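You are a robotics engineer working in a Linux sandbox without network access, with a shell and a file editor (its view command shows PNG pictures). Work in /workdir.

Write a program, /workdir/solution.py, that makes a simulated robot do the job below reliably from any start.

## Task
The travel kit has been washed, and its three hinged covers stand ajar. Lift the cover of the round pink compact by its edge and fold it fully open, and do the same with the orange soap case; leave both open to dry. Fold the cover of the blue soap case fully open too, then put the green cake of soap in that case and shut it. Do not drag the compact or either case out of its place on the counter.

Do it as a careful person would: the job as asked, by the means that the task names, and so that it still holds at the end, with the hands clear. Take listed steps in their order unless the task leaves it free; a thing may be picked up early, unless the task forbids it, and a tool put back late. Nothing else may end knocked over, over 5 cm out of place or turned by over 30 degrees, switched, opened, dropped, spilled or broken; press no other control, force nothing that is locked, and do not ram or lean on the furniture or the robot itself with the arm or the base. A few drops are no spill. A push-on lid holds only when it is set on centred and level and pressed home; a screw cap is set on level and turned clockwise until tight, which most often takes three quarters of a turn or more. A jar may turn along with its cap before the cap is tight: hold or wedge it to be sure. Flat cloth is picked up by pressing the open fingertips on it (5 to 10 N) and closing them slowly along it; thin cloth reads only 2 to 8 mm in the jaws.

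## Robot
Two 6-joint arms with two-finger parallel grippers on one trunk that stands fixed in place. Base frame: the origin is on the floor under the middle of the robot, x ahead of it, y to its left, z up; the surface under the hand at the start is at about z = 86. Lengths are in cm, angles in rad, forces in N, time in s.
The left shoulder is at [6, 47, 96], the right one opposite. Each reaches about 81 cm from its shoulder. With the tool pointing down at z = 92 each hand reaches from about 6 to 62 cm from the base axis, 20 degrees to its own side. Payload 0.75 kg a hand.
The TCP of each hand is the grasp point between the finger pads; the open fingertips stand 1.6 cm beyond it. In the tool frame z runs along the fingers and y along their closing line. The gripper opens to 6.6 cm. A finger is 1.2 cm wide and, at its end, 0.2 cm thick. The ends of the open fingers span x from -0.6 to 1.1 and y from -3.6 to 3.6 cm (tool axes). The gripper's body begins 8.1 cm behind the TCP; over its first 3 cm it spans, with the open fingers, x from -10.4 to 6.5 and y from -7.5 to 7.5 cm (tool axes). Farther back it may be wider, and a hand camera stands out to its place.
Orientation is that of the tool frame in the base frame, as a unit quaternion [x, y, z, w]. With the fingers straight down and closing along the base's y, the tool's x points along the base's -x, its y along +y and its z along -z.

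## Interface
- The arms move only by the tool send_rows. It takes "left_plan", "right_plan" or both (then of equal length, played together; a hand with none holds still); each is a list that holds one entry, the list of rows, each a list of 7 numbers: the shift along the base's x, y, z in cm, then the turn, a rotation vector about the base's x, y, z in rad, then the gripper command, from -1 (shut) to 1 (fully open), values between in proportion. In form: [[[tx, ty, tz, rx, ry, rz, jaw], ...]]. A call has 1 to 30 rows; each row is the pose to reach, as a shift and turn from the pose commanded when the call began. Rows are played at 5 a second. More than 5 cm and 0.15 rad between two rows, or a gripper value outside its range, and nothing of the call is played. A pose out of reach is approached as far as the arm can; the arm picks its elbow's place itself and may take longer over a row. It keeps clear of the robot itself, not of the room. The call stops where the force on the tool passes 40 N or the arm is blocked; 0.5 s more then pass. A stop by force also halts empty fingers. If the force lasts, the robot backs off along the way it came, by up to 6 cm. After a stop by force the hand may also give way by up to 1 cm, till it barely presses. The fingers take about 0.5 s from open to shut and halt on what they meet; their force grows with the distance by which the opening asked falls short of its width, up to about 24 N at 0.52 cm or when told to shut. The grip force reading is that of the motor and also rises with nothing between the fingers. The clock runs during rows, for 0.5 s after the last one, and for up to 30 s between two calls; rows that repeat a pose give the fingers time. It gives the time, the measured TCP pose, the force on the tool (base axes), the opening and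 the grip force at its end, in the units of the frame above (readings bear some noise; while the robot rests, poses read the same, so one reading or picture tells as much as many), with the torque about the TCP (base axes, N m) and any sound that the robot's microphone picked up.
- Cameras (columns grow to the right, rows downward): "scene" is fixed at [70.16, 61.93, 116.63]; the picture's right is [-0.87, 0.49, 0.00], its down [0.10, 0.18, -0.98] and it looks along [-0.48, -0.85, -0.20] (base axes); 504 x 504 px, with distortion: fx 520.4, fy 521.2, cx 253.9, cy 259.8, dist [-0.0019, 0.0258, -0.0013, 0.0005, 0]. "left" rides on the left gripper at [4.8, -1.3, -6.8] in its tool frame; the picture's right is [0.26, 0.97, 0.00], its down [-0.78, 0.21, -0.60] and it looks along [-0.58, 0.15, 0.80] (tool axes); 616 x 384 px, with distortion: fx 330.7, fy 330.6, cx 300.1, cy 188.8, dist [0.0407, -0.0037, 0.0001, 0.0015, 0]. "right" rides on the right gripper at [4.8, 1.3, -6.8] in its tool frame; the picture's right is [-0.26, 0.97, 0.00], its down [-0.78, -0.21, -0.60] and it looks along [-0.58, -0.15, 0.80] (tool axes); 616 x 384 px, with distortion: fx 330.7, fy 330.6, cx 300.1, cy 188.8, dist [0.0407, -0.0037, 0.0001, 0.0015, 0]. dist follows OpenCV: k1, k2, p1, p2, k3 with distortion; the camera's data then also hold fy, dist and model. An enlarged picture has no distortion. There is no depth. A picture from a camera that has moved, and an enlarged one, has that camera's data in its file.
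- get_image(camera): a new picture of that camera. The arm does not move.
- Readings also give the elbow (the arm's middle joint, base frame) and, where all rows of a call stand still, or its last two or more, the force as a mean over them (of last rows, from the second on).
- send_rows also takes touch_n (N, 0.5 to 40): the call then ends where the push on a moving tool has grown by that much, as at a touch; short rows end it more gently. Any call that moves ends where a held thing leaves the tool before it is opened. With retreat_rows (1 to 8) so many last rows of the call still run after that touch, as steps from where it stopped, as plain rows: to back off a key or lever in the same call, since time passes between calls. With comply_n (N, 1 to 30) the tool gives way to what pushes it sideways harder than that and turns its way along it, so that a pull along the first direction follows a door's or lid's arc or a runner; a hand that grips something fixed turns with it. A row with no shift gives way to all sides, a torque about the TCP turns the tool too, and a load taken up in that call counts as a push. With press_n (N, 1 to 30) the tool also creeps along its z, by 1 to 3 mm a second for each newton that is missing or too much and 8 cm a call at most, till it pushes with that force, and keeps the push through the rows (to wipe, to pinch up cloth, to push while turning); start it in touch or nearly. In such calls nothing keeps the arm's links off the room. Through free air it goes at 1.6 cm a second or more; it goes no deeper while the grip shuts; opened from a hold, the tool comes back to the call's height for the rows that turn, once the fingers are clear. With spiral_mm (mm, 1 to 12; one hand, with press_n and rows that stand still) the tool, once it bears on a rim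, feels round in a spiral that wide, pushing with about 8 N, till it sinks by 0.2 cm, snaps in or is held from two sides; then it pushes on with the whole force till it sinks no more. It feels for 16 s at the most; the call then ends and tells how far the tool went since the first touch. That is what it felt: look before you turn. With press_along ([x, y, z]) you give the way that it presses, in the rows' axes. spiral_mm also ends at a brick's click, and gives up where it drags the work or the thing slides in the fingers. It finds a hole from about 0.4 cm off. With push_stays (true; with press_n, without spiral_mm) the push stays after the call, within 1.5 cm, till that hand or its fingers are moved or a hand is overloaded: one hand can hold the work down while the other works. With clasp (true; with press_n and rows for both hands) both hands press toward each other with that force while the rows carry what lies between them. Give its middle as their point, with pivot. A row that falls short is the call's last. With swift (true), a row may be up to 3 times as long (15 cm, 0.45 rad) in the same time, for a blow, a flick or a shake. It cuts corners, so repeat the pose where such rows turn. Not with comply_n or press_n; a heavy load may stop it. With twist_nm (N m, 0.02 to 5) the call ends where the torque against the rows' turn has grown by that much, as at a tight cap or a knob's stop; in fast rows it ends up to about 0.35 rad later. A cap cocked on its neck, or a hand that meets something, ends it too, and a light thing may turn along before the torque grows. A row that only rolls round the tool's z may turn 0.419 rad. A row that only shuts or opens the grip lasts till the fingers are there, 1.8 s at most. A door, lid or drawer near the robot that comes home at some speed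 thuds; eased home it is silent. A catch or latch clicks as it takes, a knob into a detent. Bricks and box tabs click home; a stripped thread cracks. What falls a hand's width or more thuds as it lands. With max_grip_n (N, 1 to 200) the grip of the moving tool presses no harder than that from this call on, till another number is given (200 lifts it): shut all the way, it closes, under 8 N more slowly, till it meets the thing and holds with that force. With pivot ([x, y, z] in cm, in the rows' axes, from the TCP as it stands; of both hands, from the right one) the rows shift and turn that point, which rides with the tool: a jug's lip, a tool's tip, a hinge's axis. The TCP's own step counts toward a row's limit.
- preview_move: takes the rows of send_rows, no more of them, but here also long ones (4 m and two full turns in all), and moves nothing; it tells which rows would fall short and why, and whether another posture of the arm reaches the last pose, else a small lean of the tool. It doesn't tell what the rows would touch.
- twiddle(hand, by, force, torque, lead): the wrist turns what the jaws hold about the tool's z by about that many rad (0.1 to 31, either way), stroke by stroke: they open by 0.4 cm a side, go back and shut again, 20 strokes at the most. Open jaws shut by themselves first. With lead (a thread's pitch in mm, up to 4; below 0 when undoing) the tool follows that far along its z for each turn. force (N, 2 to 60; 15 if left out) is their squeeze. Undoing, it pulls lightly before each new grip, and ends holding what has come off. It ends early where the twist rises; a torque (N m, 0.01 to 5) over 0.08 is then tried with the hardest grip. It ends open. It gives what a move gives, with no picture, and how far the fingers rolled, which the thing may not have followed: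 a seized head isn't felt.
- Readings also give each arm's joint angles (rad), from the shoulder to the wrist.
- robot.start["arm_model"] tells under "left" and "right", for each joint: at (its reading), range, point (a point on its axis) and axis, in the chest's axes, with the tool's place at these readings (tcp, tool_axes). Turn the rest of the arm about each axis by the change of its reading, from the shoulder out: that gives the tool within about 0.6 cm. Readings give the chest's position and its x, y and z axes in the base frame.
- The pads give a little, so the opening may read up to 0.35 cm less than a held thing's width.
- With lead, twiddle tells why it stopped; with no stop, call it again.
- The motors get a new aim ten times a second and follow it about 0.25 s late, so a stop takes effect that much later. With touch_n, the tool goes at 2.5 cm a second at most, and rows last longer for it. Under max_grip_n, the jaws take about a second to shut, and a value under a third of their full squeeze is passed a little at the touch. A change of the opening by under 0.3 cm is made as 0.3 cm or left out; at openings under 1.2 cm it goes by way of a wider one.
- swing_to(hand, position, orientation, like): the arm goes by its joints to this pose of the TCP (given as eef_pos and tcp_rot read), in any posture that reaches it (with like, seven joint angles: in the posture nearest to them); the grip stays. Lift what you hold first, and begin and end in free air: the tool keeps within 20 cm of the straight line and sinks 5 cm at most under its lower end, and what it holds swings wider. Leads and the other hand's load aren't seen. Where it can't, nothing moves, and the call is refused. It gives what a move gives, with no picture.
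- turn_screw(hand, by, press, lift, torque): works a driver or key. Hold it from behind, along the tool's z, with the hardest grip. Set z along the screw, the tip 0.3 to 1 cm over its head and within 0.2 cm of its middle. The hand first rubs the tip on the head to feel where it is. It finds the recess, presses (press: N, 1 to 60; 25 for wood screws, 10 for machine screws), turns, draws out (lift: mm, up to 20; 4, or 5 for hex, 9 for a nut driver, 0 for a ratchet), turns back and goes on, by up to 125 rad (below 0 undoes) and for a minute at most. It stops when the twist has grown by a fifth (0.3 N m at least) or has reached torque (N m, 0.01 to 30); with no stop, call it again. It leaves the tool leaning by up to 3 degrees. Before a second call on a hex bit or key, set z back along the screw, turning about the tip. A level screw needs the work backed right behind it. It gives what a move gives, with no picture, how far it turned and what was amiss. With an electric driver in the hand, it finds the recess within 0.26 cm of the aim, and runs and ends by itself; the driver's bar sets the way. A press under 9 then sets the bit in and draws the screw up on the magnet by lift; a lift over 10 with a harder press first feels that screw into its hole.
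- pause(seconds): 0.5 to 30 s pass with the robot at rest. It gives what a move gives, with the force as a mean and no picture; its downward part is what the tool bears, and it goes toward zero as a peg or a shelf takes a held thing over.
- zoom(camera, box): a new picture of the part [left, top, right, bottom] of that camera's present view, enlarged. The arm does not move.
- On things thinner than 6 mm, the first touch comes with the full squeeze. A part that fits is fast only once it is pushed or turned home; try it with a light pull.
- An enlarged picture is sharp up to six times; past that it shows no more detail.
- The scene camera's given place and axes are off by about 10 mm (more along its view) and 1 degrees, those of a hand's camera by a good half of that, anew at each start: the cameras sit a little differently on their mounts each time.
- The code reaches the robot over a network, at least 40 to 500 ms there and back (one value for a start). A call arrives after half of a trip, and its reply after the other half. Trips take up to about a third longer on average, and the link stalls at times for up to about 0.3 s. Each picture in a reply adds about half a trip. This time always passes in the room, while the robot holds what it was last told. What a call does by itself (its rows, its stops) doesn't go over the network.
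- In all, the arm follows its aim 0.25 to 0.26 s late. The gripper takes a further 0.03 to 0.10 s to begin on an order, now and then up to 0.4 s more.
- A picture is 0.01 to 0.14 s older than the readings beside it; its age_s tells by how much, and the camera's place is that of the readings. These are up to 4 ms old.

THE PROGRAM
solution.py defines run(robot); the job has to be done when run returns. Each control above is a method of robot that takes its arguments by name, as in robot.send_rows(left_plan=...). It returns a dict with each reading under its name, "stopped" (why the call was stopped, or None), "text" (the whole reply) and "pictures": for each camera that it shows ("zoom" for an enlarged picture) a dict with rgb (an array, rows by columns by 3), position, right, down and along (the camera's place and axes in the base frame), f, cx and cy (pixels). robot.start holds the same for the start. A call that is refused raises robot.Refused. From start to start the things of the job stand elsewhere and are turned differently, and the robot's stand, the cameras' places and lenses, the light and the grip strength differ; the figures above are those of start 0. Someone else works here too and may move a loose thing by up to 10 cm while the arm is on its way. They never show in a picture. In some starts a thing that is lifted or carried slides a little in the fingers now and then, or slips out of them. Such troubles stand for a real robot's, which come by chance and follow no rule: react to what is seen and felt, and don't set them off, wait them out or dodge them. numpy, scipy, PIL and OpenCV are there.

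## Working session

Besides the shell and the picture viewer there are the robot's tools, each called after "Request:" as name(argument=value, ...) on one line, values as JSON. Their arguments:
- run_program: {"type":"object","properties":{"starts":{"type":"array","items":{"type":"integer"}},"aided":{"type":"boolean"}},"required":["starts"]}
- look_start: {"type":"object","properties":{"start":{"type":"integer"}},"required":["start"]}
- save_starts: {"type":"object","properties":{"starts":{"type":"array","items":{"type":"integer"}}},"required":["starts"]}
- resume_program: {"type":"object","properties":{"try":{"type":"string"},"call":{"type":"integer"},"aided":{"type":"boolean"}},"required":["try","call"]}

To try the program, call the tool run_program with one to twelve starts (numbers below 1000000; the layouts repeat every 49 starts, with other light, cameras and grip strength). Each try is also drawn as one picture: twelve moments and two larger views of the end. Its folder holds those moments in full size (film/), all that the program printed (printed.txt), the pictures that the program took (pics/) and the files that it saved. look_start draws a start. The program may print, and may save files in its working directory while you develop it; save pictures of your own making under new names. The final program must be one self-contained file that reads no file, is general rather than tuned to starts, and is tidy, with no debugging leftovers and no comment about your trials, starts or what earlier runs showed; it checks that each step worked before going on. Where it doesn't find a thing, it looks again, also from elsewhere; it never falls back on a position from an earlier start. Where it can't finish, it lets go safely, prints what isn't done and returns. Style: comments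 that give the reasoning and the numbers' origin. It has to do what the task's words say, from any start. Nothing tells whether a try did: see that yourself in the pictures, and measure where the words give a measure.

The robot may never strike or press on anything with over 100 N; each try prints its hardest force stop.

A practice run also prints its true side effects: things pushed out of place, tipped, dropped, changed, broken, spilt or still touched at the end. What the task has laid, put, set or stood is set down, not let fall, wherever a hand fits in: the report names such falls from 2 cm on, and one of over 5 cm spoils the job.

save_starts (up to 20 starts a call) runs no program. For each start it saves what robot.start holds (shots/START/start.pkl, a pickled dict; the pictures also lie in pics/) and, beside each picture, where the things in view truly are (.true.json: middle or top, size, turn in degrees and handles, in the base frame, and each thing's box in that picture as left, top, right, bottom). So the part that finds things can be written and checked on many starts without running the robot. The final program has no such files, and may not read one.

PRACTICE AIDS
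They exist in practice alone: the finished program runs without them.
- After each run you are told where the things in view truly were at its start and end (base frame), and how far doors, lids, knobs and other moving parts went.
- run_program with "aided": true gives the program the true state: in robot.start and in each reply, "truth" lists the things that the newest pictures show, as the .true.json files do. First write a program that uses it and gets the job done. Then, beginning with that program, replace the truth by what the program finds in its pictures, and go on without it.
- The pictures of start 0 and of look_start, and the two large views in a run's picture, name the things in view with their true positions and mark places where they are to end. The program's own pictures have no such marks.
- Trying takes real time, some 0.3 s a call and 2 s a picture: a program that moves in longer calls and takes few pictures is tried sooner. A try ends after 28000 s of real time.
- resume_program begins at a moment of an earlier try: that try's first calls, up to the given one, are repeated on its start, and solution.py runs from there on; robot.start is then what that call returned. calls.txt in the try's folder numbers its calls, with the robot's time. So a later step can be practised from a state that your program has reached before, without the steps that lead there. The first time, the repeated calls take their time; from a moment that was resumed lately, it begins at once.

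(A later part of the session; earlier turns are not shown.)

```bash
cd /workdir && cat src/55_plan.py src/60_open.py src/62_soap.py src/64_shut.py
```

```text
# ---------------------------------------------------------------- choosing a stroke
# A stroke on a cover is a list of poses (place, tool axes, opening, cover angle) in the thing's frame.

APPROACH = 4.0  # the fingers go in and out along their own axis by this far


class Plan(NamedTuple):
    arm: Arm
    lookout: np.ndarray
    poses: list
    info: tuple


def backed_off(pose, distance=APPROACH):
    place, tool, *rest = pose
    return (place - distance * tool[:, 2], tool, *rest)


def best_plan(arms, thing, choices):
    """Of these (cost, stroke) choices, the one that an arm can do with most reach and room to spare."""
    ranked = []
    for (own_cost, poses, info), arm in product(choices, arms):
        postures = np.array([arm.joints(place, tool) for place, tool, _, _ in thing.placed(poses)])
        jerk = np.abs(np.diff(postures[1:-1], axis=0)).max()  # large where the wrist is nearly straight
        if jerk < 0.8:
            ranked.append((own_cost + posture_cost(postures) + 0.2 * jerk, arm, postures, poses, info + (postures[:, 2].min() - CRANK, jerk)))
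    least, best = np.inf, None
    for cost, arm, postures, poses, info in sorted(ranked, key=lambda choice: choice[0]):
        if cost >= least:
            break
        room = min(arm.room([postures[k]], poses[k][2], [thing]) for k in (0, 1, -1, -2, *range(2, len(poses) - 2, 2)))
        cost += 3 * shortfall(room, SAFE_ROOM)
        if room > -0.5 and cost < least:
            extra, lookout = arm.lookout(thing, postures[0])
            if cost + extra < least:
                least, best = cost + extra, Plan(arm, lookout, poses, info + (room, extra, cost + extra))
    if best is None:
        raise GiveUp(f"no hand can get at the cover of {thing.name}")
    return best


# ---------------------------------------------------------------- opening a cover
# The hinges are stiffer than the bases are heavy: a cover that is simply lifted tips its base.
# So one hand does both jobs. The shut fingers go in from the side; the lower one holds the base
# down by its rim, and the upper one lifts the cover by its edge as they spread. The hand rolls
# so that neither finger slides on what it touches, for a sliding finger would drag the base.


class Stroke(NamedTuple):
    """One spreading of the fingers, on the +y side of a thing's frame."""
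    held: tuple  # where the lower finger presses on the base
    lifted: tuple  # where the upper finger meets the cover's edge, from the hinge in the cover's frame
    backs: tuple  # how far behind their tips the two fingers touch
    across: tuple  # and where: 0.5 in their middle, 1 at their edge nearest the hinge
    until: float  # the greatest cover angle (degrees)
    bearings: range  # from where the hand may come (degrees): 0 is the front, 90 the side
    steady: float = 0  # up to this opening the hand does not roll
    overshoot: float = 0.3  # the fingers open this much past the hinge's stop, to cover errors of place


# A case takes two strokes: its slit is only wide enough at the front, and from there the fingers
# cannot spread all the way. The figures come from the shapes: the shut fingers pass the slit with
# 3 mm to spare, and the gripper's wide rail stays as high over the counter as can be. From the
# front, the lower finger is braced against the wall, so the upper one may slide on the cover.
STROKES = {Case: [Stroke((-3.2, 0, 3.2), (-7.45, 0, 0.07), (1.2, 3.6), (0.5, 0.5), 62, range(0, 19, 6)),
                  Stroke((-3.0, 4.4, 3.2), (-6.55, 4.55, 0), (1.05, 2.85), (1, 0.55), 66, range(21, 71, 7)),
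                  Stroke((-2.6, 4.7, 3.2), (-6.2, 4.85, 0), (0.9, 2.65), (1, 0.65), 62, range(70, 106, 5)),
                  Stroke((-3.2, 0, 3.2), (-2, 0, 0), (2.9, 0), (0.5, 0.5), 180, range(0, 7, 6), 4.2),
                  Stroke((-3.2, 1.2, 3.2), (-2, 0, 0), (2.9, 0), (1, 0.5), 180, range(14, 57, 7), 4.2),
                  Stroke((-1.9, 4.8, 3.2), (-4.3, 5, 0), (1.4, 3.4), (1, 1), 180, range(26, 125, 7)),
                  Stroke((-2.1, 4.8, 3.2), (-4.7, 5, 0), (1.2, 4.2), (1, 1), 180, range(26, 125, 7))],
           Compact: [Stroke((-1.1, 2.15, 1.0), (-4.1, 3.45, 0), (0, 2.6), (1, 1), 180, range(32, 100, 6), overshoot=0)]}
PRELOAD = 0.7  # the hand is told to go this far into the rim: about 5 N with its soft joints


@cache
def spread_poses(shape, stroke, flank, upper, bearing):
    """Poses (place, tool axes, opening, cover angle) of a stroke in the thing's frame. `flank` is
    the side (+-y) that it works on and `upper` the finger (+-y) that lifts."""
    held = np.array(stroke.held) * [1, flank, 1]
    toward = np.array([-np.cos(bearing), flank * np.sin(bearing), 0.8])
    angles = np.arange(10, 170, 2) * DEG
    chords = np.array([shape.hinge + about_y(a) @ (np.array(stroke.lifted) * [1, flank, 1]) - held for a in angles])

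    def contact(lifting, opening):
        high, low, _, outer = finger_section(stroke.backs[lifting])
        return np.array([(high + low) / 2 + (high - low) * (stroke.across[lifting] - 0.5) * upper * flank,
                         upper * (2 * lifting - 1) * (opening / 2 + outer), TIP - stroke.backs[lifting]])

    def pose(opening, angle):
        # The span between the fingers' contacts is the chord from the held place to the lifted one.
        span = contact(1, max(opening, stroke.steady)) - contact(0, max(opening, stroke.steady))
        reached = np.interp(np.linalg.norm(span), np.linalg.norm(chords, axis=1), angles)
        chord = np.array([np.interp(reached, angles, part) for part in chords.T])
        tool = axes(chord, toward) @ axes(span, -UP).T
        angle = reached if opening > stroke.steady or not stroke.steady else angle
        place = held - tool @ contact(0, opening)
        # Where another part of the finger gets to the cover first, the cover is farther on.
        finger = both_fingers(FINGER, opening)[upper < 0] @ tool.T + place
        while from_cover(shape, finger, angle).min() < -0.05:
            angle += DEG
        return place, tool, opening, angle

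    def poses(openings):
        found = [pose(0.0, 20 * DEG)]
        for opening in openings:
            found.append(pose(opening, found[-1][3]))
        return found

    # The gripper cannot step by under 0.3 cm, nor stop between shut and 1.2 cm.
    _, _, openings, results = zip(*poses(np.linspace(1.3, FULL_GAP, 15)))
    last = np.interp(min(stroke.until * DEG, shape.full_open), results, openings)
    last = min(last + stroke.overshoot * (stroke.until * DEG > shape.full_open), FULL_GAP)
    return poses(np.linspace(1.3, last, int((last - 1.3) / 0.36) + 1))


def opening_choices(thing):
    """Strokes that fit under the cover as it stands, each from its widest opening that leaves a
    good slit (or else from shut), with their cost: a stroke off the middle turns the base."""
    def slit(place, tool, opening, angle):
        fingers = np.vstack(both_fingers(FINGER, opening)) @ tool.T + place
        return from_cover(thing.shape, fingers, thing.pose[3]).min() if angle < thing.pose[3] else 0.0

    for stroke in STROKES[thing.shape]:
        if stroke.until * DEG > thing.pose[3] + 15 * DEG:
            for flank, upper, bearing in product((1, -1), (1, -1), stroke.bearings):
                poses = spread_poses(thing.shape, stroke, flank, upper, bearing * DEG)
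                while len(poses) > 3 and slit(*poses[1]) > 0.45:
                    poses = poses[1:]
                if slit(*poses[0]) > 0.15:
                    place, tool, _, angle = poses[-1]
                    yield (shortfall(slit(*poses[0]), 0.6) + 0.06 * stroke.held[1],
                           [backed_off(poses[0]), *poses, backed_off((place, tool, 0.0, angle))], (STROKES[thing.shape].index(stroke), flank, upper, bearing))


# ---------------------------------------------------------------- moving the soap
# The soap is gripped across its width. The hand may pitch freely about the closing line, which
# lets it reach far; what it pitches or rolls between taking and leaving the soap tilts the soap.

GRIP_HEIGHT = 1.7  # fingertips high on the soap's upright sides, so that it hangs low in the case
RELEASE_GAP = 5.55  # the soap's 5.2 and a little
CARRY_HEIGHT = 4.3  # of the soap's underside: over the rim, but low in case it slips out
FINGERTIPS = np.array([0.2, 0, TIP])


class Hold(NamedTuple):
    """A way to have the fingers across the soap, or across the case: tool axes in that frame."""
    cost: float
    pitch: float
    tool: np.ndarray


class Carry(NamedTuple):
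    cost: float
    arm: Arm
    take: np.ndarray
    target: Thing
    leave: np.ndarray


def tips_at(height, tool):
    return height * UP - tool @ FINGERTIPS, tool


def holds(arm, thing):
    """The ways in which an arm can get at the soap or into the case, and back out."""
    world, found = arm.world, []
    height, opening, rolls = (GRIP_HEIGHT, FULL_GAP, [0]) if thing.shape is Soap else (3, RELEASE_GAP, range(-32, 33, 8))
    for flip, pitch, roll in product((90, -90), range(-48, 49, 8), rolls):
        tool = about_y(roll * DEG) @ about_z(flip * DEG) @ about_y(np.pi - pitch * DEG)
        poses = thing.placed([tips_at(height, tool), backed_off(tips_at(height, tool), APPROACH)])
        postures = np.array([arm.joints(*pose) for pose in poses])
        cost = posture_cost(postures)
        room = arm.room(postures, opening, [world.soap, thing]) if cost < np.inf else 0
        if room > 0:
            # Slanting fingers get less deep into the case, which leaves the soap a longer fall.
            found.append(Hold(cost + 2 * shortfall(room, 2) + (pitch / 90) ** 2 + (roll / 18) ** 2, pitch, tool))
    return found


def carries(arm, takes, target, leaves):
    """Pairs of holds, the cheapest first. The soap may come down tilted by 16 degrees end to end."""
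    return sorted((Carry(take.cost + leave.cost + ((take.pitch - leave.pitch) / 25) ** 2, arm, take.tool, target, leave.tool)
                   for take in takes for leave in leaves if abs(take.pitch - leave.pitch) <= 16),
                  key=lambda carry: carry.cost)


def release_pose(target, soap, tool):
    """The lowest pose in which the held soap (points in the tool frame) can be let go: on the
    counter, or else with neither it nor the opened fingers touching the case."""
    soap = soap @ tool.T
    middle = (soap.min(0) + soap.max(0)) / 2
    if target.shape is Soap:
        return target.placed([(-np.r_[middle[:2], soap[:, 2].min()], tool)])[0]
    fingers = np.vstack(both_fingers(finger_points(np.arange(0, 5, 0.15), 3), RELEASE_GAP)) @ tool.T
    for height, aside in product(np.arange(1.6, 6, 0.1), (0, 0.15, -0.15, 0.3, -0.3)):
        place = np.array([aside, 0, height]) - middle
        if Case.base_distance(fingers + place - 0.25 * UP).min() > 0 and Case.base_distance(soap + place).min() > 0.1:
            break
    return target.placed([(place, tool)])[0]


def raised(place, tool, soap):
    """This pose lifted till the held soap is at the height for carrying."""
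    return place + (COUNTER + CARRY_HEIGHT - (soap @ tool.T + place)[:, 2].min()) * UP, tool


def carry_route(arm, start, goal, soap):
    """Postures that carry the soap between two poses, round the open covers or else over them."""
    swing = turn_vector(goal[1] @ start[1].T)
    along = unit((goal[0] - start[0]) * [1, 1, 0] + 1e-6)
    aside = np.cross(UP, along)
    detours = [[start[0] + side * aside, goal[0] + side * aside + past * along]
               for side in (4, -4, 8, -8, 12, -12) for past in (0, -5)]
    points = np.vstack([soap, hand_points(RELEASE_GAP)])
    for detour in [[], *detours, [start[0] + 7 * UP, goal[0] + 7 * UP]]:
        places = np.vstack([start[0], between([start[0], *detour, goal[0]], 2.0)])
        poses = [(place, turn(k / (len(places) - 1) * swing) @ start[1]) for k, place in enumerate(places)]
        postures = np.array([arm.joints(*pose) for pose in poses])
        if joint_margin(postures) > -0.05 and np.abs(np.diff(postures, axis=0)).max() < 0.8:
            rooms = [arm.world.clearance(points @ tool.T + place, [arm.world.soap]) for place, tool in poses]
            if min(rooms) > min(rooms[0], rooms[-1], 1.0) - 0.3:
                return postures
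    return None


def first_workable(choices):
    """The first of these carries that has a route, with a lookout for measuring the soap."""
    for carry in choices[:12]:
        arm, grip = carry.arm, tips_at(GRIP_HEIGHT, carry.take)
        soap = (Soap.base - grip[0]) @ grip[1]
        start, goal = arm.world.soap.placed([grip])[0], release_pose(carry.target, soap, carry.leave)
        if carry_route(arm, raised(*start, soap), raised(*goal, soap), soap) is not None:
            lookout = arm.lookout(arm.world.soap, arm.joints(*backed_off(start, APPROACH)))[1]
            if lookout is not None:
                return carry, lookout
    return None


def plan_soap(world, arms):
    """A carry of the soap into the blue case; or, if that is awkward, to a spot on the counter from
    which it is easier: nearer the other arm, lying another way or clear of a cover."""
    takes = {arm: holds(arm, world.soap) for arm in arms}
    leaves = {arm: holds(arm, world.blue) for arm in arms}
    direct = first_workable(sorted((c for arm in arms for c in carries(arm, takes[arm], world.blue, leaves[arm])),
                                   key=lambda carry: carry.cost))
    best = min((hold.cost for arm in arms for hold in leaves[arm]), default=np.inf)
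    if direct and direct[0].cost < best + 1.2:
        return direct
    grid = np.array(list(product(np.arange(22, 46, 4), np.arange(-16, 17, 4))))
    for spot in sorted(grid.tolist(), key=lambda spot: np.linalg.norm(spot - world.soap.pose[:2])):
        target = copy(world.soap)
        if world.clearance(Soap.base * [0, 0, 1] + [*spot, COUNTER], [world.soap]) < 7:
            continue
        for heading in np.arange(0, 180, 30) * DEG:
            target.pose = np.r_[spot, heading, 0]
            there = {arm: holds(arm, target) for arm in arms}
            if any(c.cost < best + 0.5 for arm in arms for c in carries(arm, there[arm], world.blue, leaves[arm])[:1]):
                plan = first_workable(sorted((c for arm in arms for c in carries(arm, takes[arm], target, there[arm])),
                                             key=lambda carry: carry.cost))
                if plan:
                    return plan
    if not direct:
        raise GiveUp("no hand can take the soap to the blue case")
    return direct


# ---------------------------------------------------------------- shutting a cover
# With the soap in it, the base stays put under a push that is square to the cover; a push down on
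# a cover that leans back would slide it. So a finger first gets behind the cover and brings it
# over, and then the shut fingers press it home from above.

BROUGHT_OVER = 55 * DEG
# Places on the cover's outer face for the fingertip, from the hinge and 1 cm or more from its edges.
SPOTS = np.array([(-5.6, 0, 1.1), (-5, 3.3, 1.1), (-5, -3.3, 1.1), (-5.9, 3.7, 1.1), (-5.9, -3.7, 1.1)])
STANDOFF = 1.0  # the finger comes and goes this far from the cover


def push_poses(tool, opening, spot, start, until):
    """A stroke in which a finger, its tip over `spot` on the cover, pushes it without sliding on
    it. Gives how squarely it pushes (a cosine), or None if it would slip off or the hand would touch."""
    def outward(angle):
        return about_y(angle if until else angle / 2) @ UP  # past upright, a push from above will do

    fingers, finger = both_fingers(FINGER, opening), np.sign(tool[:, 1] @ outward(start))
    pushing = (fingers[int(finger < 0)] if opening else np.vstack(fingers)) @ tool.T
    place = Case.hinge + about_y(start) @ spot - tool @ (FINGERTIPS + [0, finger * opening / 2, 0]) + 3 * outward(start)
    angles = np.linspace(start, until, int((start - until) / (12 * DEG)) + 2)
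    poses, square = [], 1.0
    for angle in angles:
        for _ in range(3 if poses else 6):
            gaps = from_cover(Case, pushing + place, angle)
            place = place - gaps.min() * outward(angle)
        square = min(square, from_cover(Case, pushing + place + STANDOFF * outward(angle), angle).min() / STANDOFF)
        if abs(gaps.min()) > 0.1 or square < 0.7:
            return None
        poses.append((place, tool, opening, angle))
        lever = pushing[gaps.argmin()] + place - Case.hinge
        place = place + about_y(angles[1] - angles[0]) @ lever - lever
    first, last = [(place + STANDOFF * outward(angle), tool, opening, angle) for place, _, _, angle in (poses[0], poses[-1])]
    hand = hand_points(opening) @ tool.T
    for place, _, _, angle in [backed_off(end, share * APPROACH) for end in (first, last) for share in (0, 0.25, 0.5, 1)]:
        if min(from_cover(Case, hand + place, angle).min(), Case.base_distance(hand + place).min()) < 0.7:
            return None
    if min(Case.base_distance(hand + place).min() for place, *_ in poses) < 0.5:
        return None
    return square, [backed_off(first), first, *poses, last, backed_off(last)]


def shutting_choices(arms, thing):
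    """Pushes on the cover as it stands, the handiest first, with their cost."""
    start = thing.pose[3]
    until, openings, spots = (BROUGHT_OVER, (0, FULL_GAP), SPOTS) if start > BROUGHT_OVER + 25 * DEG else (0, [0], SPOTS[:1])
    middle, tools = Case.hinge + about_y(start) @ SPOTS[0], []
    for heading, pitch, roll in product(range(0, 360, 6), (15, 25, 35, 43, 51, 57, 62, 66, 69, 72, 76, 80), (-20, 0, 20, 160, 180, 200)):
        along = about_z(heading * DEG) @ about_y(np.pi - pitch * DEG) @ UP
        # The fingers close across the cover to hook it, and level to press it.
        tool = np.roll(axes(along, about_y(start) @ UP if until else np.cross(UP, along)), -1, 1) @ about_z((roll + 90) * DEG)
        for arm in arms:
            q = arm.joints(*thing.placed([(middle - 3 * along, tool)])[0])
            if joint_margin(q) > 0:
                tools.append((posture_cost(q) + 3 * shortfall(arm.room([q], 0.0, [thing]), SAFE_ROOM + 1), tool, (heading, pitch, roll)))
    for (_, tool, info), opening, spot in product(sorted(tools, key=lambda entry: entry[0]), openings, spots):
        found = push_poses(tool, opening, spot, start, until)
        if found:  # a push off the middle tends to turn the base
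            yield 3 * (1 - found[0]) + 0.1 * abs(spot[1]), found[1], (*info, opening, spot[1], found[0])
```

```bash
cd /workdir && cat src/70_job.py dev.py devrun.py exp.py sm.py
```

```text
# ---------------------------------------------------------------- the job

NEAR_ENOUGH = 5 * DEG  # a cover's angle is measured to about 1.5 degrees
PRESS_DEPTHS = (1.5, 2.5, 3.5, 4.3)  # commanded into the cover till its catch clicks: 7 N a cm
SOAP_GRIP = 15  # N
ATTEMPTS = 7
# Spots to look at (ahead, and to the arm's own side), so that the counter within reach shows twice.
OVERVIEW = ((48, 28), (48, 12), (28, 0), (32, 20))


class Job:
    def __init__(self, robot):
        self.robot, self.world = robot, World()
        self.arms = [Arm(robot, self.world, side) for side in SIDES]
        self.working = None

    def take(self, arm):
        """Let this arm work; the other one gets out of its way."""
        if self.working not in (None, arm):
            self.working.park()
        self.working = arm

    def overview(self, distance=44, swing=0.0):
        """Pictures of the counter from each hand."""
        views = []
        for arm in self.arms:
            self.take(arm)
            views += arm.views_of([(np.array([x, -SIDES[arm.side] * y, COUNTER]), distance, swing) for x, y in OVERVIEW])
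        return views

    def survey(self):
        """Calibrate the cameras and find all four things."""
        for arm in self.arms:
            arm.park()
        views = self.overview()
        for side in SIDES:
            any(self.world.learn_mount(view) for view in views if view.side == side)
        for thing in self.world.things:
            for swing in (0.5, -0.5, None):
                if self.world.find(views, thing):
                    break
                if swing is None:
                    raise GiveUp(f"{thing.name} is nowhere to be seen")
                views += self.overview(38, swing)

    def locate(self, thing):
        """Look for a thing that is not where it was: round its last place, then all over the counter."""
        views, last = [], thing.frame()[0]
        for arm in sorted(self.arms, key=lambda arm: arm is not self.working):
            self.take(arm)
            views += arm.views_of([(last, 40, 0), (last, 33, 0.5), (last, 33, -0.5)])
            if self.world.find(views, thing):
                return
        if not self.world.find(views + self.overview(), thing):
            raise GiveUp(f"{thing.name} is nowhere to be seen")

    def measure(self, arm, thing, lookout):
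        """Measure a thing from close by. Tells whether it is about as it was believed to be."""
        believed = thing.pose
        self.take(arm)
        arm.travel(lookout)
        arm.set_opening(FULL_GAP)
        self.view = arm.look()
        if not self.world.track(self.view, thing) and not self.world.find([self.view], thing):
            self.locate(thing)
            return False
        return np.all(np.abs(thing.pose - believed) < [1.5, 1.5, 6 * DEG, 2.5 * DEG])

    def reach_for(self, arm, thing, lookout, poses):
        """Measure a thing and bring the hand to the first of these poses in its frame. Tells whether
        the thing is still there, so that the hand may go on."""
        for _ in range(2):
            if not self.measure(arm, thing, lookout):
                return False
            place, tool, opening, _ = thing.placed(poses)[0]
            arm.set_opening(opening)
            arm.travel(arm.joints(place, tool), pace=2)
            # This closest picture counts most. If the fingers hide too much, a second look from
            # the lookout has to do for showing that nobody moved the thing.
            self.world.loosen(thing, NEW_SPREAD / 12)
            if self.world.track(arm.look(), thing, least_seen=0.15):
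                break
        return True

    def spread(self, arm, poses):
        """Put the fingers in under a cover and spread them."""
        _, (place, tool, _, _), *stroke, _ = poses
        arm.line(place - 1.5 * tool[:, 2] + 0.15 * UP, tool)
        arm.settle()
        arm.line(place + 0.15 * UP, tool, pace=0.7)
        arm.line(place - PRELOAD * UP, tool, touching=True)
        # On the base, the hand stays behind its aim. If it does not, the base is lower or was missed.
        sunk = max(place[2] - arm.pose()[0][2], 0)
        if sunk > 0.15:
            arm.line(place - (sunk + PRELOAD) * UP, tool, touching=True)
            if place[2] - arm.pose()[0][2] > min(sunk + 0.3, 0.7):
                raise Blocked("the lower finger does not meet the base")
        for place, tool, opening, _ in stroke:
            arm.follow([arm.joints(place - (sunk + PRELOAD) * UP, tool)], openings=[opening], touching=True)
            if arm.gap < opening - 0.25:  # the cover is at its stop, or a finger has caught
                break
        # The lower finger lets go of the base before the fingers shut, or it would drag it along.
        arm.follow([arm.joints(place + (0.1 - sunk) * UP, tool)], openings=[arm.gap - 0.4], touching=True)
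        arm.set_opening(0)
        arm.line(place + 0.1 * UP - APPROACH * tool[:, 2], tool)

    def push(self, arm, poses):
        """Push a cover toward shut, and press it home if it gets there."""
        _, (place, tool, _, _), *stroke, clear, away = poses
        arm.line(place, tool)
        arm.clicked = False
        arm.follow([arm.joints(place, tool) for place, tool, _, _ in stroke], pace=0.5, touching=True)
        place, _, _, angle = stroke[-1]
        for depth in PRESS_DEPTHS if angle == 0 else ():
            arm.line(place - depth * UP, tool, pace=0.5, hold=2, touching=True)
            if arm.clicked:
                break
        arm.line(*clear[:2], pace=0.7)
        arm.line(*away[:2])

    def move_cover(self, thing, goal):
        """Work on a cover, stroke by stroke, till it is seen to be fully open or shut."""
        for _ in range(ATTEMPTS):
            choices = opening_choices(thing) if goal else islice(shutting_choices(self.arms, thing), 300)
            arm, lookout, poses, info = best_plan(self.arms, thing, choices)
            print('plan', thing.name[4:], arm.side, np.round(info, 2))
            if self.reach_for(arm, thing, lookout, poses):
                try:
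                    (self.spread if goal else self.push)(arm, thing.placed(poses))
                except Blocked:
                    arm.withdraw(0)
                self.world.reset(thing, [*thing.pose[:3], min(poses[-1][3], thing.shape.full_open)], NEW_SPREAD / 2)
                self.measure(arm, thing, lookout)
                # A cover that only rests on its catch stands 2.5 degrees open: the click tells better.
                if abs(thing.pose[3] - goal) < (NEAR_ENOUGH if goal or arm.clicked else 1 * DEG):
                    return
        raise GiveUp(f"the cover of {thing.name} stays at {thing.pose[3] / DEG:.0f} degrees")

    def soap_in_hand(self, arm, grip):
        """Where the soap truly sits in the hand (the TCP's pose in its frame), from a picture."""
        view, (place, tool) = arm.look(), arm.pose()
        heading = tool @ grip[1].T
        spread = np.zeros((7, 7))
        spread[:3, :3] = tool @ np.diag([0.7, 0.15, 0.5]) ** 2 @ tool.T
        spread[3:6, 3:6] = tool @ np.diag(np.array([3, 8, 2]) * DEG) ** 2 @ tool.T
        spread[6, 6] = 1
        origin = place - heading @ grip[0]
        fit = Fit(view, self.world.soap, origin, heading, 0, spread)
        _inhand(self, arm, view, fit, origin, heading, tool)
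        heading = turn(fit.change[3:6]) @ heading
        return (place - origin - fit.change[:3]) @ heading, heading.T @ tool

    def carry(self, carry):
        """From just before the soap: take it, carry it low to its target and set it down."""
        arm, grip = carry.arm, tips_at(GRIP_HEIGHT, carry.take)
        (place, tool), = self.world.soap.placed([grip])
        arm.line(place - 2 * tool[:, 2], tool)
        arm.settle()
        arm.line(place, tool, pace=0.7)
        arm.settle()
        arm.set_opening(0, max_grip_n=SOAP_GRIP)
        if not 4.6 < arm.gap < 5.6:
            raise Blocked("the fingers did not close on the soap's width")
        soap = (Soap.base - grip[0]) @ grip[1]
        start = raised(place, tool, soap)
        route = carry_route(arm, start, raised(*release_pose(carry.target, soap, carry.leave), soap), soap)
        if route is None:
            raise Blocked("there is no way for the soap")
        arm.line(*start)
        arm.follow(route, pace=2)
        grip = self.soap_in_hand(arm, grip)
        place, tool = release_pose(carry.target, (Soap.base - grip[0]) @ grip[1], carry.leave)
        arm.line(place + UP, tool, pace=0.7)
        arm.settle()
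        # Fingers that cannot open are against the case's walls, and would lift it: try higher.
        for higher in (0, 0.35, 0.7, 1.2):
            arm.line(place + higher * UP, tool, pace=0.5)
            arm.set_opening(RELEASE_GAP)
            if arm.gap > RELEASE_GAP - 0.1:
                break
            arm.set_opening(arm.gap - 0.35)
        arm.line(place + 2 * UP, tool)
        arm.withdraw(FULL_GAP)

    def put_soap_in(self):
        soap, blue = self.world.soap, self.world.blue
        for _ in range(ATTEMPTS):
            carry, lookout = plan_soap(self.world, self.arms)
            arm, grip = carry.arm, backed_off((*tips_at(GRIP_HEIGHT, carry.take), FULL_GAP, 0))
            print('plan soap', arm.side, 'cost %.2f' % carry.cost, 'direct' if carry.target is blue else carry.target.pose[:2])
            beside = arm.lookout(carry.target, arm.joints(*carry.target.placed([backed_off(tips_at(3, carry.leave))])[0]))[1]
            if carry.target is blue and not self.measure(arm, blue, beside):
                continue
            if not self.reach_for(arm, soap, lookout, [grip]):
                continue
            try:
                self.carry(carry)
                self.world.reset(soap, [*carry.target.pose[:3], 0], NEW_SPREAD / 2)
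            except Blocked as stop:
                print('carry', stop)
                self.world.reset(soap, [*arm.pose()[0][:2], *soap.pose[2:]])
                arm.withdraw(FULL_GAP)
            if carry.target is blue:
                self.world.loosen(blue, NEW_SPREAD / 3)
                self.measure(arm, blue, beside)
                within, around = self.world.soap_in_case(self.view)
                print('soap in case %.2f %.3f' % (within, around))
                if within > 0.15:
                    return
                self.locate(soap)
            else:
                self.measure(arm, soap, beside)
        raise GiveUp("the soap does not get into the case")


def run(robot):
    job = Job(robot)
    world = job.world
    steps = [("finding the things", job.survey),
             *[(f"opening {thing.name}", partial(job.move_cover, thing, thing.shape.full_open)) for thing in world.things[:3]],
             ("putting the soap in", job.put_soap_in),
             ("shutting the blue case", partial(job.move_cover, world.blue, 0))]
    try:
        while steps:
            steps[0][1]()
            steps.pop(0)
    except (GiveUp, Blocked, robot.Refused) as trouble:
        print(f"Stopped: {trouble}. Not done: {', '.join(name for name, _ in steps)}.")
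    job.working.park()


# ======== development hooks
import pickle as _pk, time as _time
import builtins as _bi
_F = open('dev.log', 'w')
def print(*a):
    _bi.print(*a, file=_F, flush=True)
    if str(a[0]).startswith('Stopped'): _bi.print(*a)
np.set_printoptions(precision=2, suppress=True, linewidth=200)
_CUR = []; _LOG = []; _ALL = []; _VIEWS = []; _T = {}; _N = [0]; _VERB = [False]; _JOB = []
def _truth_of(th):
    if th.pose is None or not _T.get('t'): return None
    nb = {Case: 'soap case', Compact: 'powder compact', Soap: 'cake of soap'}[th.shape]
    nl = {Case: 'soap case lid', Compact: 'compact lid', Soap: None}[th.shape]
    bs = [t for t in _T['t'] if t['name'] == nb]
    if not bs: return None
    b = min(bs, key=lambda t: np.hypot(*(np.array(t['centre'][:2]) - th.pose[:2])))
    ls = [t for t in _T['t'] if t['name'] == nl]
    a = min(ls, key=lambda t: np.linalg.norm(np.array(t['pivot']) - b['centre']))['now'] if ls else 0
    return [*b['centre'], b['yaw'], b['tilt'], a]
def _merge(new):
    old = _T.get('t') or []
    key = lambda t: np.array(t.get('pivot', t['centre'])[:2])
    keep = []
    for o in old:
        same = [n for n in new if n['name'] == o['name']]
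        if not same or (o['name'].startswith('soap case') and len(same) < 2 and np.linalg.norm(key(same[0]) - key(o)) > 10.5): keep.append(o)
    _T['t'] = list(new) + keep
class _Robot:
    def __init__(s, r): s.r = r; s.start = r.start; s.Refused = r.Refused; _T['t'] = r.start.get('truth')
    def __getattr__(s, n):
        def call(**k):
            r = getattr(s.r, n)(**k); _N[0] += 1
            if r.get('truth'): _merge(r['truth'])
            _ALL.append((_N[0], n, r.get('time_s'), r.get('truth')))
            if n == 'get_image': _T['pic'] = r['pictures'][k['camera']]
            if r.get('stopped'): print('  #%d STOP' % _N[0], r['stopped'])
            snd = [l for l in r['text'].split('\n') if 'sound' in l.lower() or 'heard' in l.lower()]
            if snd: snd.append(r.get('heard'))
            if snd: print('  #%d' % _N[0], snd)
            return r
        return call
_follow = Arm.follow
def _f(s, path, *a, **k):
    try: _follow(s, path, *a, **k)
    finally:
        _LOG.append((_N[0], s.side, s.aim.copy(), s.command.copy(), s.q.copy(), s.forwards.copy(), k.get('touching', False), s.extra_lag.copy()))
        if _VERB[0] or _CUR:
            e = forward(s.side, s.q)[0] - forward(s.side, s.aim)[0]
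            print('#%d e%s' % (_N[0], np.round(e * 10).astype(int)), 'gap %.1f/%.1f' % (s.gap, s.opening), 'F%s' % np.round(s.reply[s.side + '_wrist_force']).astype(int), 'g%.0f' % s.reply[s.side + '_gripper_force'], *[' '.join('%g' % v for v in _truth_of(t) or []) + ' |' for t in _VERB[0] or _CUR])
Arm.follow = _f
_look = Arm.look
def _l(s):
    v = _look(s); v.n = _N[0]; _VIEWS.append(dict(n=_N[0], side=s.side, gap=v.gap, pic={**_T['pic'], 'rgb': None}, truth=_T['t'], state=s.world.state.copy(), poses=[t.pose for t in s.world.things])); v.rgb = _T['pic']['rgb']; v.k = len(_VIEWS) - 1
    return v
Arm.look = _l
_track = World.track
def _t(s, view, th, **k):
    before = th.pose.copy(); f = _track(s, view, th, **k)
    if view.k >= 8:
        print(' #%d %s %d' % (view.n, 'entry' if k else 'view', view.k), th.name[4:], 'q %.2f seen %.2f' % (f.quality, f.seen) if f else 'LOST', 'est', np.r_[th.pose[:2], th.pose[2:] / DEG - [90, 0]], 'chg', f.change[:3] if f else '', 'true', _truth_of(th))
        im = np.ascontiguousarray(view.rgb[..., ::-1]); o, h = th.frame()
        for u in view.pixels(view.outline([x @ h.T + o for x in th.solids(th.pose[3])])[0]):
            if abs(u).max() < 2000: cv2.circle(im, tuple(np.round(u).astype(int)), 1, (0, 255, 255), -1)
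        cv2.imwrite('ov%02d_%s.jpg' % (view.k, th.name.split()[1]), im)
    return f
World.track = _t
def _save():
    _pk.dump((_LOG, _VIEWS), open('log.pkl', 'wb')); _pk.dump(_ALL, open('all.pkl', 'wb'))
def _overlay(view, solids, tag):
    im = np.ascontiguousarray(view.rgb[..., ::-1])
    for u in view.pixels(view.outline(solids)[0]):
        if abs(u).max() < 2000: cv2.circle(im, tuple(np.round(u).astype(int)), 1, (0, 255, 255), -1)
    cv2.imwrite('ov%02d_%s.jpg' % (view.k, tag), im)
_SNAP = {}
def _snap():
    J = _JOB[0]; W = J.world
    _SNAP[_N[0]] = _pk.dumps((W.state, W.spread, [t.pose for t in W.things], [{k: v for k, v in a.__dict__.items() if k not in ('robot', 'world', 'reply')} for a in J.arms], None if J.working is None else J.working.side, _T['t']))
    _pk.dump(_SNAP, open('snap.pkl', 'wb'))
_measure = Job.measure
def _m(s, *a, **k):
    r = _measure(s, *a, **k); _snap(); return r
Job.measure = _m
def _restore(robot):
    import base64
    r = _Robot(robot); st, sp, poses, arms, w, _T['t'] = _pk.loads(base64.b64decode(_STATE)); _N[0] = _CALL
    class R: start = {s + '_joint angles': [0] * 7 for s in SIDES} | {s + '_finger_gap': 0 for s in SIDES}
    J = Job(R); J.robot = r; _JOB.append(J); J.world.state, J.world.spread = st, sp; _VIEWS.extend([None] * 50)
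    for t, p in zip(J.world.things, poses): t.pose = p
    for a, d in zip(J.arms, arms):
        a.__dict__.update(d); a.robot = r
        if a.side == w: J.working = a
    return J
def _inhand(J, arm, view, fit, origin, heading, tool):
    print(' #%d in hand %d q %.2f seen %.2f' % (view.n, view.k, fit.quality, fit.seen), fit.change[:3] @ tool, fit.change[3:6] @ tool / DEG); _overlay(view, fit.solids, 'hand')
_mc = Job.move_cover
def _mc2(s, th, g): _CUR[:] = [th]; _mc(s, th, g)
Job.move_cover = _mc2
_ps = Job.put_soap_in
def _ps2(s): _CUR[:] = [s.world.soap, s.world.blue]; _ps(s)
Job.put_soap_in = _ps2
_run = run; _init = Job.__init__
def _i(s, r): _init(s, r); _JOB.append(s)
Job.__init__ = _i
def run(robot):
    try: _run(_Robot(robot))
    finally: _save()
def run(robot):
    try:
        J = _restore(robot); W = J.world; b = W.blue; r = J.robot
        _VERB[0] = [b]
        sc = r.get_image(camera='scene')['pictures']['scene']
        d = np.array([*b.pose[:2], 90]) - sc['position']; u = d @ np.array(sc['right']) / (d @ np.array(sc['along'])) * sc['f'] + sc['cx']; v = d @ np.array(sc['down']) / (d @ np.array(sc['along'])) * sc['f'] + sc['cy']
        box = [int(u - 70), int(v - 70), int(u + 70), int(v + 70)]
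        arm = J.arms[1]; st = STROKES[Case][1]
        import inspect
        P = spread_poses(Case, st, 1, 1, 49 * DEG)
        place, tool, _, _ = b.placed([backed_off(P[0])])[0]
        arm.set_opening(0); arm.travel(arm.joints(place, tool), pace=2)
        W.loosen(b, NEW_SPREAD / 12); W.track(arm.look(), b, least_seen=0.15)
        P = b.placed(P); place, tool = P[0][:2]
        arm.line(place - 1.5 * tool[:, 2] + 0.15 * UP, tool); arm.settle(); arm.line(place + 0.15 * UP, tool, pace=0.7)
        r.zoom(camera='scene', box=box)
        arm.line(place - PRELOAD * UP, tool, touching=True)
        r.zoom(camera='scene', box=box)
        sw = turn_vector(P[1][1] @ P[0][1].T)
        S = [(P[0][0] + k * (P[1][0] - P[0][0]), turn(k * sw) @ P[0][1], 1.3 * k, 0) for k in (1/3, 2/3)] + P[1:]
        for k, (place, tool, opening, a) in enumerate(S):
            print('model %.1f' % (a / DEG))
            arm.follow([arm.joints(place - PRELOAD * UP, tool)], openings=[opening], touching=True)
            if k in (0, 2, 4, 6, 8, 11): r.zoom(camera='scene', box=box)
    finally: _save()
"""sm.py RUNPREFIX [starts] [-b]: one line per stroke (-b: only blue/soap/odd ones)"""
import sys,re,glob,numpy as np
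a=[x for x in sys.argv[1:] if x[0]!='-']
for d in sorted(glob.glob('runs/%s_start*'%a[0]),key=lambda d:int(d.split('start')[1])):
    if a[1:] and d.split('start')[1] not in a[1:]: continue
    B=('\n'+open(d+'/dev.log').read()).split('\nplan ')[1:];out=[]
    for b in B:
        L=b.split('\n');mv=[l for l in L if l.startswith('#')]
        T=[[[float(x) for x in p.split()] for p in re.sub(r'.* g\d+ ?','',l).split('|')[:-1]] for l in mv];T=[t for t in T if t and all(t)]
        h=re.sub(r'[\[\]]|\.(?=[\s\]])','',L[0]).replace('case ','').replace('pink ','').split();soap=h[0]=='soap'
        s='#%s %s %s %s'%(mv[0].split()[0][1:] if mv else '',h[0][:4],h[1][0],' '.join(h[3:] if soap else h[2:6] if len(h)<12 else h[2:7]))
        odd=False
        if T:
            t0,t1=np.array(T[0][-1]),np.array(T[-1][-1]);dd=np.hypot(*(t1-t0)[:2]);dy=(t1[3]-t0[3]+180)%360-180
            s+=' a%.0f>%.0f d%.1f y%.0f'%(t0[5],t1[5],dd,dy);tl=max(t[-1][4] for t in T)
            if tl>3: s+=' TILT%d'%tl
            odd=dd>0.8 or abs(dy)>6 or tl>3 or (abs(t1[5]-t0[5])<10 and not soap)
            if soap: s+=' soap@%s'%(np.array(T[-1][0])[:5]-np.r_[t1[:2],0,t1[3],0]).round(1).tolist()
            elif len(h)<12:
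                ez=[int(re.search(r'e\[(.*?)\]',l)[1].split()[2]) for l in mv if ' g' in l and 'gap 6.6' not in l]
                if len(ez)>5: s+=' ez%d'%np.median(ez[3:-2])
        lost=len(re.findall(r'view \d+ .* LOST',b));el=len(re.findall(r'entry \d+ .* LOST',b))
        s+=' LOST%d'%lost*(lost>0)+' el%d'%el*(el>0)+' STOP%d'%b.count('STOP')*('STOP' in b)+' thud'*('thud' in b)
        for l in L:
            if l.startswith(('carry','soap in','Stopped','blocked')): s+=' <%s>'%l[:70]
        if odd or lost or 'STOP' in s or '<b' in s or '<c' in s or '<S' in s or '-b' not in sys.argv: out.append(s)
    print(d[5:],len(B),'plans');print('\n'.join('   '+s for s in out)) if out else 0
```

```bash
cd /workdir && python3 sm.py 023 | cut -c1-150; cat runs/024*/dev.log | cut -c1-120; cat tstroke.py | head -40
```

```text
023_start2 13 plans
   #23 comp r 0 -1 -1 56 a50>123 d0.3 y10 ez9
   #52 oran l 0 -1 1 6 a30>61 d0.1 y0 ez7
   #78 oran l 3 -1 1 6 a61>130 d0.1 y0 TILT4 ez7
   #106 blue l 1 -1 -1 49 a30>65 d0.2 y2 ez7
   #131 blue l 5 -1 -1 54 a65>130 d0.7 y4 TILT4 ez7
   #157 soap l 0.31 direct a130>130 d0.1 y0 soap@[-0.1, 0.1, 87.7, -179.0, 0.0] <soap in case 0.47 0.000>
   #181 blue l 114 66 -20 6.6 0 a130>130 d0.0 y0 LOST1
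   #183 blue l 96 69 -20 6.6 0 a130>130 d0.0 y0 LOST1
   #185 blue l 114 66 -20 6.6 0 a130>130 d0.0 y0 LOST1
   #187 blue l 102 62 0 6.6 0 a130>130 d0.0 y0 LOST1
   #198 blue l 114 66 -20 6.6 0 a130>130 d0.0 y0 LOST1
   #200 blue l 102 62 0 6.6 0 a130>130 d0.0 y0 LOST1
   #211 blue l 114 66 -20 6.6 0 a130>130 d0.0 y0 LOST1 <Stopped: the cover of the blue case stays at 129 degrees. Not done: sh>
023_start3 8 plans
   #23 comp r 0 -1 -1 56 a50>124 d0.2 y3 ez10
   #51 oran l 0 1 1 0 a30>61 d0.0 y0 ez7
   #76 oran l 3 1 1 6 a61>130 d0.1 y0 TILT4 ez7
   #102 blue r 1 1 1 42 a30>67 d0.2 y-1 ez7
   #130 blue r 6 1 1 61 a67>130 d1.3 y-4 ez5
   #160 soap r 0.53 direct a130>130 d0.0 y0 soap@[0.1, 0.0, 87.7, -179.0, 0.0] <soap in case 0.46 0.000>
   #185 blue r 252 69 180 6.6 0 a130>56 d0.0 y0
   #197 blue r 300 57 200 0 0 a56>-0 d0.0 y0
023_start4 8 plans
   #23 comp r 0 -1 -1 44 a50>125 d0.2 y1 ez10
   #51 oran l 0 1 1 0 a30>60 d0.2 y-1 ez9
   #76 oran l 3 1 1 6 a60>130 d0.2 y0 TILT4 ez9
   #102 blue r 0 1 1 12 a30>62 d0.1 y0 ez8
   #126 blue r 3 1 1 6 a62>130 d0.2 y0 TILT5 ez7
   #152 soap r 0.05 direct a130>130 d0.1 y0 soap@[-0.1, 0.1, 87.7, 0.0, 0.0] <soap in case 0.45 0.000>
   #175 blue r 276 72 200 6.6 3.3 a130>53 d0.0 y0
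   #186 blue r 264 69 180 0 0 a53>-0 d0.0 y0 el2
023_start5 8 plans
   #24 comp r 0 -1 -1 56 a50>125 d0.1 y5 ez9
   #53 oran l 0 1 1 0 a30>61 d0.1 y0 ez7
   #78 oran l 3 1 1 0 a61>130 d0.2 y1 TILT5 ez7
   #103 blue l 0 1 1 12 a30>60 d0.1 y0 ez8
   #126 blue l 4 1 1 21 a60>130 d0.2 y0 TILT4 ez7
   #154 soap l 0.37 direct a130>130 d0.1 y0 soap@[0.0, 0.2, 87.7, 181.0, 0.0] <soap in case 0.46 0.000>
   #179 blue l 276 69 160 6.6 0 a130>59 d0.0 y0
   #191 blue l 342 51 160 0 0 a59>-0 d0.0 y0
023_start6 8 plans
   #23 comp r 0 -1 -1 44 a50>125 d0.3 y5 ez9
   #52 oran l 0 -1 1 6 a30>58 d0.3 y1 ez8
   #77 oran l 3 1 1 0 a58>130 d0.1 y1 TILT4 ez7
   #106 blue r 1 -1 -1 28 a30>64 d0.3 y2 ez7
   #132 blue r 4 -1 -1 49 a64>130 d0.2 y-1 ez7
   #159 soap r 1.78 direct a130>130 d0.1 y-1 soap@[0.4, 0.2, 87.7, -6.0, 0.0] <soap in case 0.41 0.000>
   #182 blue r 78 69 -20 6.6 -3.7 a130>55 d0.0 y0
   #193 blue r 72 66 200 0 0 a55>-0 d0.0 y0 el2
023_start7 10 plans
   #23 comp r 0 -1 -1 56 a50>125 d0.1 y7 ez7
   #52 oran l 0 -1 1 6 a30>61 d0.1 y0 ez8
   #77 oran l 3 -1 1 6 a61>130 d0.1 y0 TILT4 ez7
   #102 blue l 1 1 1 49 a30>58 d0.3 y-9 ez9
   #126 blue l 4 1 1 56 a58>58 d0.0 y0 LOST1
   #135 blue l 4 1 1 56 a58>58 d0.0 y0 LOST1
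   #144 blue l 4 1 1 56 a58>58 d0.0 y0 LOST1
   #153 blue l 4 1 1 56 a58>58 d0.0 y0 LOST1
   #162 blue l 4 1 1 56 a58>58 d0.0 y0 LOST1
   #171 blue l 4 1 1 56 a58>58 d0.0 y0 LOST1 <Stopped: the cover of the blue case stays at 58 degrees. Not done: ope>
023_start8 10 plans
   #23 comp r 0 -1 -1 56 a50>125 d0.1 y5 ez7
   #51 oran l 0 -1 1 6 a30>62 d0.3 y0 ez7
   #76 oran l 3 1 1 0 a62>130 d0.1 y0 TILT4 ez7
   #103 blue r 1 1 1 49 a30>54 d0.8 y-11 ez9
   #131 blue l 6 1 1 89 a54>130 d0.9 y-12 TILT4 ez7
   #163 soap l 0.35 direct a130>130 d0.0 y0 soap@[-19.8, -7.2, 87.3, -187.0, 0.0] STOP1 <carry stopped in row 4 (left hand): the held thing left the t
   #185 soap l 0.35 direct a130>130 d0.0 y0 soap@[-14.2, -3.8, 87.3, -184.0, 0.0] STOP1 <carry stopped in row 12 (left hand): the held thing left the 
   #208 soap l 0.35 direct a130>130 d0.0 y0 soap@[-0.1, -0.3, 87.7, -180.0, 0.0] <soap in case 0.45 0.000>
   #231 blue l 192 57 20 6.6 0 a130>55 d0.0 y0
   #245 blue l 276 51 20 0 0 a55>-0 d0.0 y0
023_start9 9 plans
   #23 comp r 0 1 -1 44 a50>125 d0.1 y-2 ez7
   #50 oran l 0 1 -1 12 a30>60 d0.4 y0 ez8
   #77 oran l 3 1 1 0 a60>130 d0.0 y-1 TILT4 ez7
   #104 blue r 1 -1 -1 49 a30>65 d0.3 y1 ez7
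   #131 blue r 5 -1 -1 47 a65>130 d0.8 y5 ez6
   #158 soap r 0.80 direct a130>130 d0.0 y0 soap@[-11.5, -9.5, 87.3, 58.0, 0.0] STOP1 <carry stopped in row 4 (right hand): the held thing left the to
   #181 soap r 0.75 direct a130>130 d0.0 y0 soap@[0.0, -0.1, 87.7, 0.0, 0.0] <soap in case 0.46 0.000>
   #207 blue r 108 57 180 6.6 0 a130>56 d0.0 y0
   #219 blue r 102 69 200 0 0 a56>-0 d0.1 y0
#109 e[ 1  0 -1] gap 0.0/0.0 F[-20 -15  -1] g26 53.1 8.8 87.6 31 0 29.8 |
 #110 entry 50 blue case q 0.90 seen 0.41 est [52.84  9.03 31.48 30.09] chg [ 0.16  0.11 -0.05] true [53.1, 8.8, 87.6, 3
#111 e[ 0  0 -2] gap 0.0/0.0 F[-20 -18   0] g26 53.1 8.8 87.6 31 0 29.8 |
#112 e[ 1 -1 -1] gap 0.0/0.0 F[-21 -19   0] g25 53.1 8.8 87.6 31 0 29.8 |
#114 e[1 0 4] gap 0.0/0.0 F[ 0 -1  8] g26 53.1 8.8 87.6 31 0 29.8 |
model 0.0
#116 e[ 0 -1  5] gap 0.4/0.4 F[21 19 -2] g0 53.2 8.4 87.6 31 0 33.5 |
model 0.0
#118 e[ 0 -2  4] gap 0.8/0.9 F[21 18 -3] g0 53.3 8.3 87.6 31 0 33.5 |
model 34.6
#119 e[ 1 -1  5] gap 1.3/1.3 F[20 18 -4] g0 53.3 8.3 87.6 31 0 37.3 |
model 37.7
#121 e[ 1 -1  4] gap 1.6/1.7 F[20 17 -4] g0 53.3 8.4 87.6 30 0 37.3 |
model 40.9
#122 e[ 2 -1  7] gap 2.0/2.1 F[18 14 -4] g0 53.3 8.4 87.6 29 0 40 |
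model 44.3
#124 e[0 0 5] gap 2.4/2.4 F[-4 -4 -6] g0 53.1 8.5 87.6 27 0 42.3 |
model 47.7
#125 e[0 1 8] gap 2.8/2.8 F[-3 -4 -6] g0 53.1 8.7 87.6 25 0 44.8 |
model 51.1
#127 e[0 1 8] gap 3.2/3.2 F[-7 -6 -5] g0 52.9 8.9 87.6 23 0 45.2 |
model 54.7
#128 e[0 0 9] gap 3.6/3.6 F[-7 -6 -5] g0 52.9 9 87.6 22 0 47.1 |
model 58.4
#130 e[0 0 8] gap 3.9/4.0 F[-2 -3 -6] g0 52.7 9.1 87.6 20 0 47.3 |
model 62.1
#131 e[ 0 -1  1] gap 4.3/4.3 F[-15 -15   1] g0 52.7 9.2 87.6 19 0 49.2 |
model 65.9
#132 e[ 0  0 -1] gap 4.7/4.7 F[-19 -18   0] g0 52.6 9.3 87.6 18 0 49.2 |
import pickle,sys,time,glob
exec(''.join(open(f).read() for f in sorted(glob.glob('src/*.py'))))
np.set_printoptions(precision=2,suppress=True,linewidth=200)
FIN=finger_points(np.r_[np.arange(0,5,0.1),5:9.2:0.7],9)
for shape in STROKES:
  for k,st in enumerate(STROKES[shape]):
      if len(sys.argv)>1 and shape.__name__[1]+str(k) not in sys.argv: continue
      for b in (st.bearings[0],st.bearings[len(st.bearings)//2],st.bearings[-1]):
        P=spread_poses(shape,st,1,1,b*DEG);f=lambda p,t,o,i:both_fingers(FIN,o)[i]@t.T+p
        print(shape.__name__[1]+str(k),b,' '.join('[a%.0f g%.1f el%.0f az%.0f]'%(a/DEG,o,np.arcsin(-t[2,2])/DEG,np.arctan2(-t[1,2],t[0,2])/DEG) for p,t,o,a in (P[0],P[1],P[-1])),
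         'low %.1f'%min((HAND_BODY@t.T+p)[:,2].min() for p,t,o,a in P),'slit %.2f'%from_cover(shape,f(*P[0][:3],0),(50 if shape is Compact else 29.8 if st.until<100 else 62)*DEG).min(),
         'A-base %.2f B-base %.2f'%tuple(min(shape.base_distance(f(p,t,o,i)).min() for p,t,o,a in P) for i in(1,0)),'tipz %.1f'%min(f(p,t,o,1)[:,2].min() for p,t,o,a in P),'body %.1f'%min(from_cover(shape,HAND_BODY@t.T+p,a).min() for p,t,o,a in P))
```

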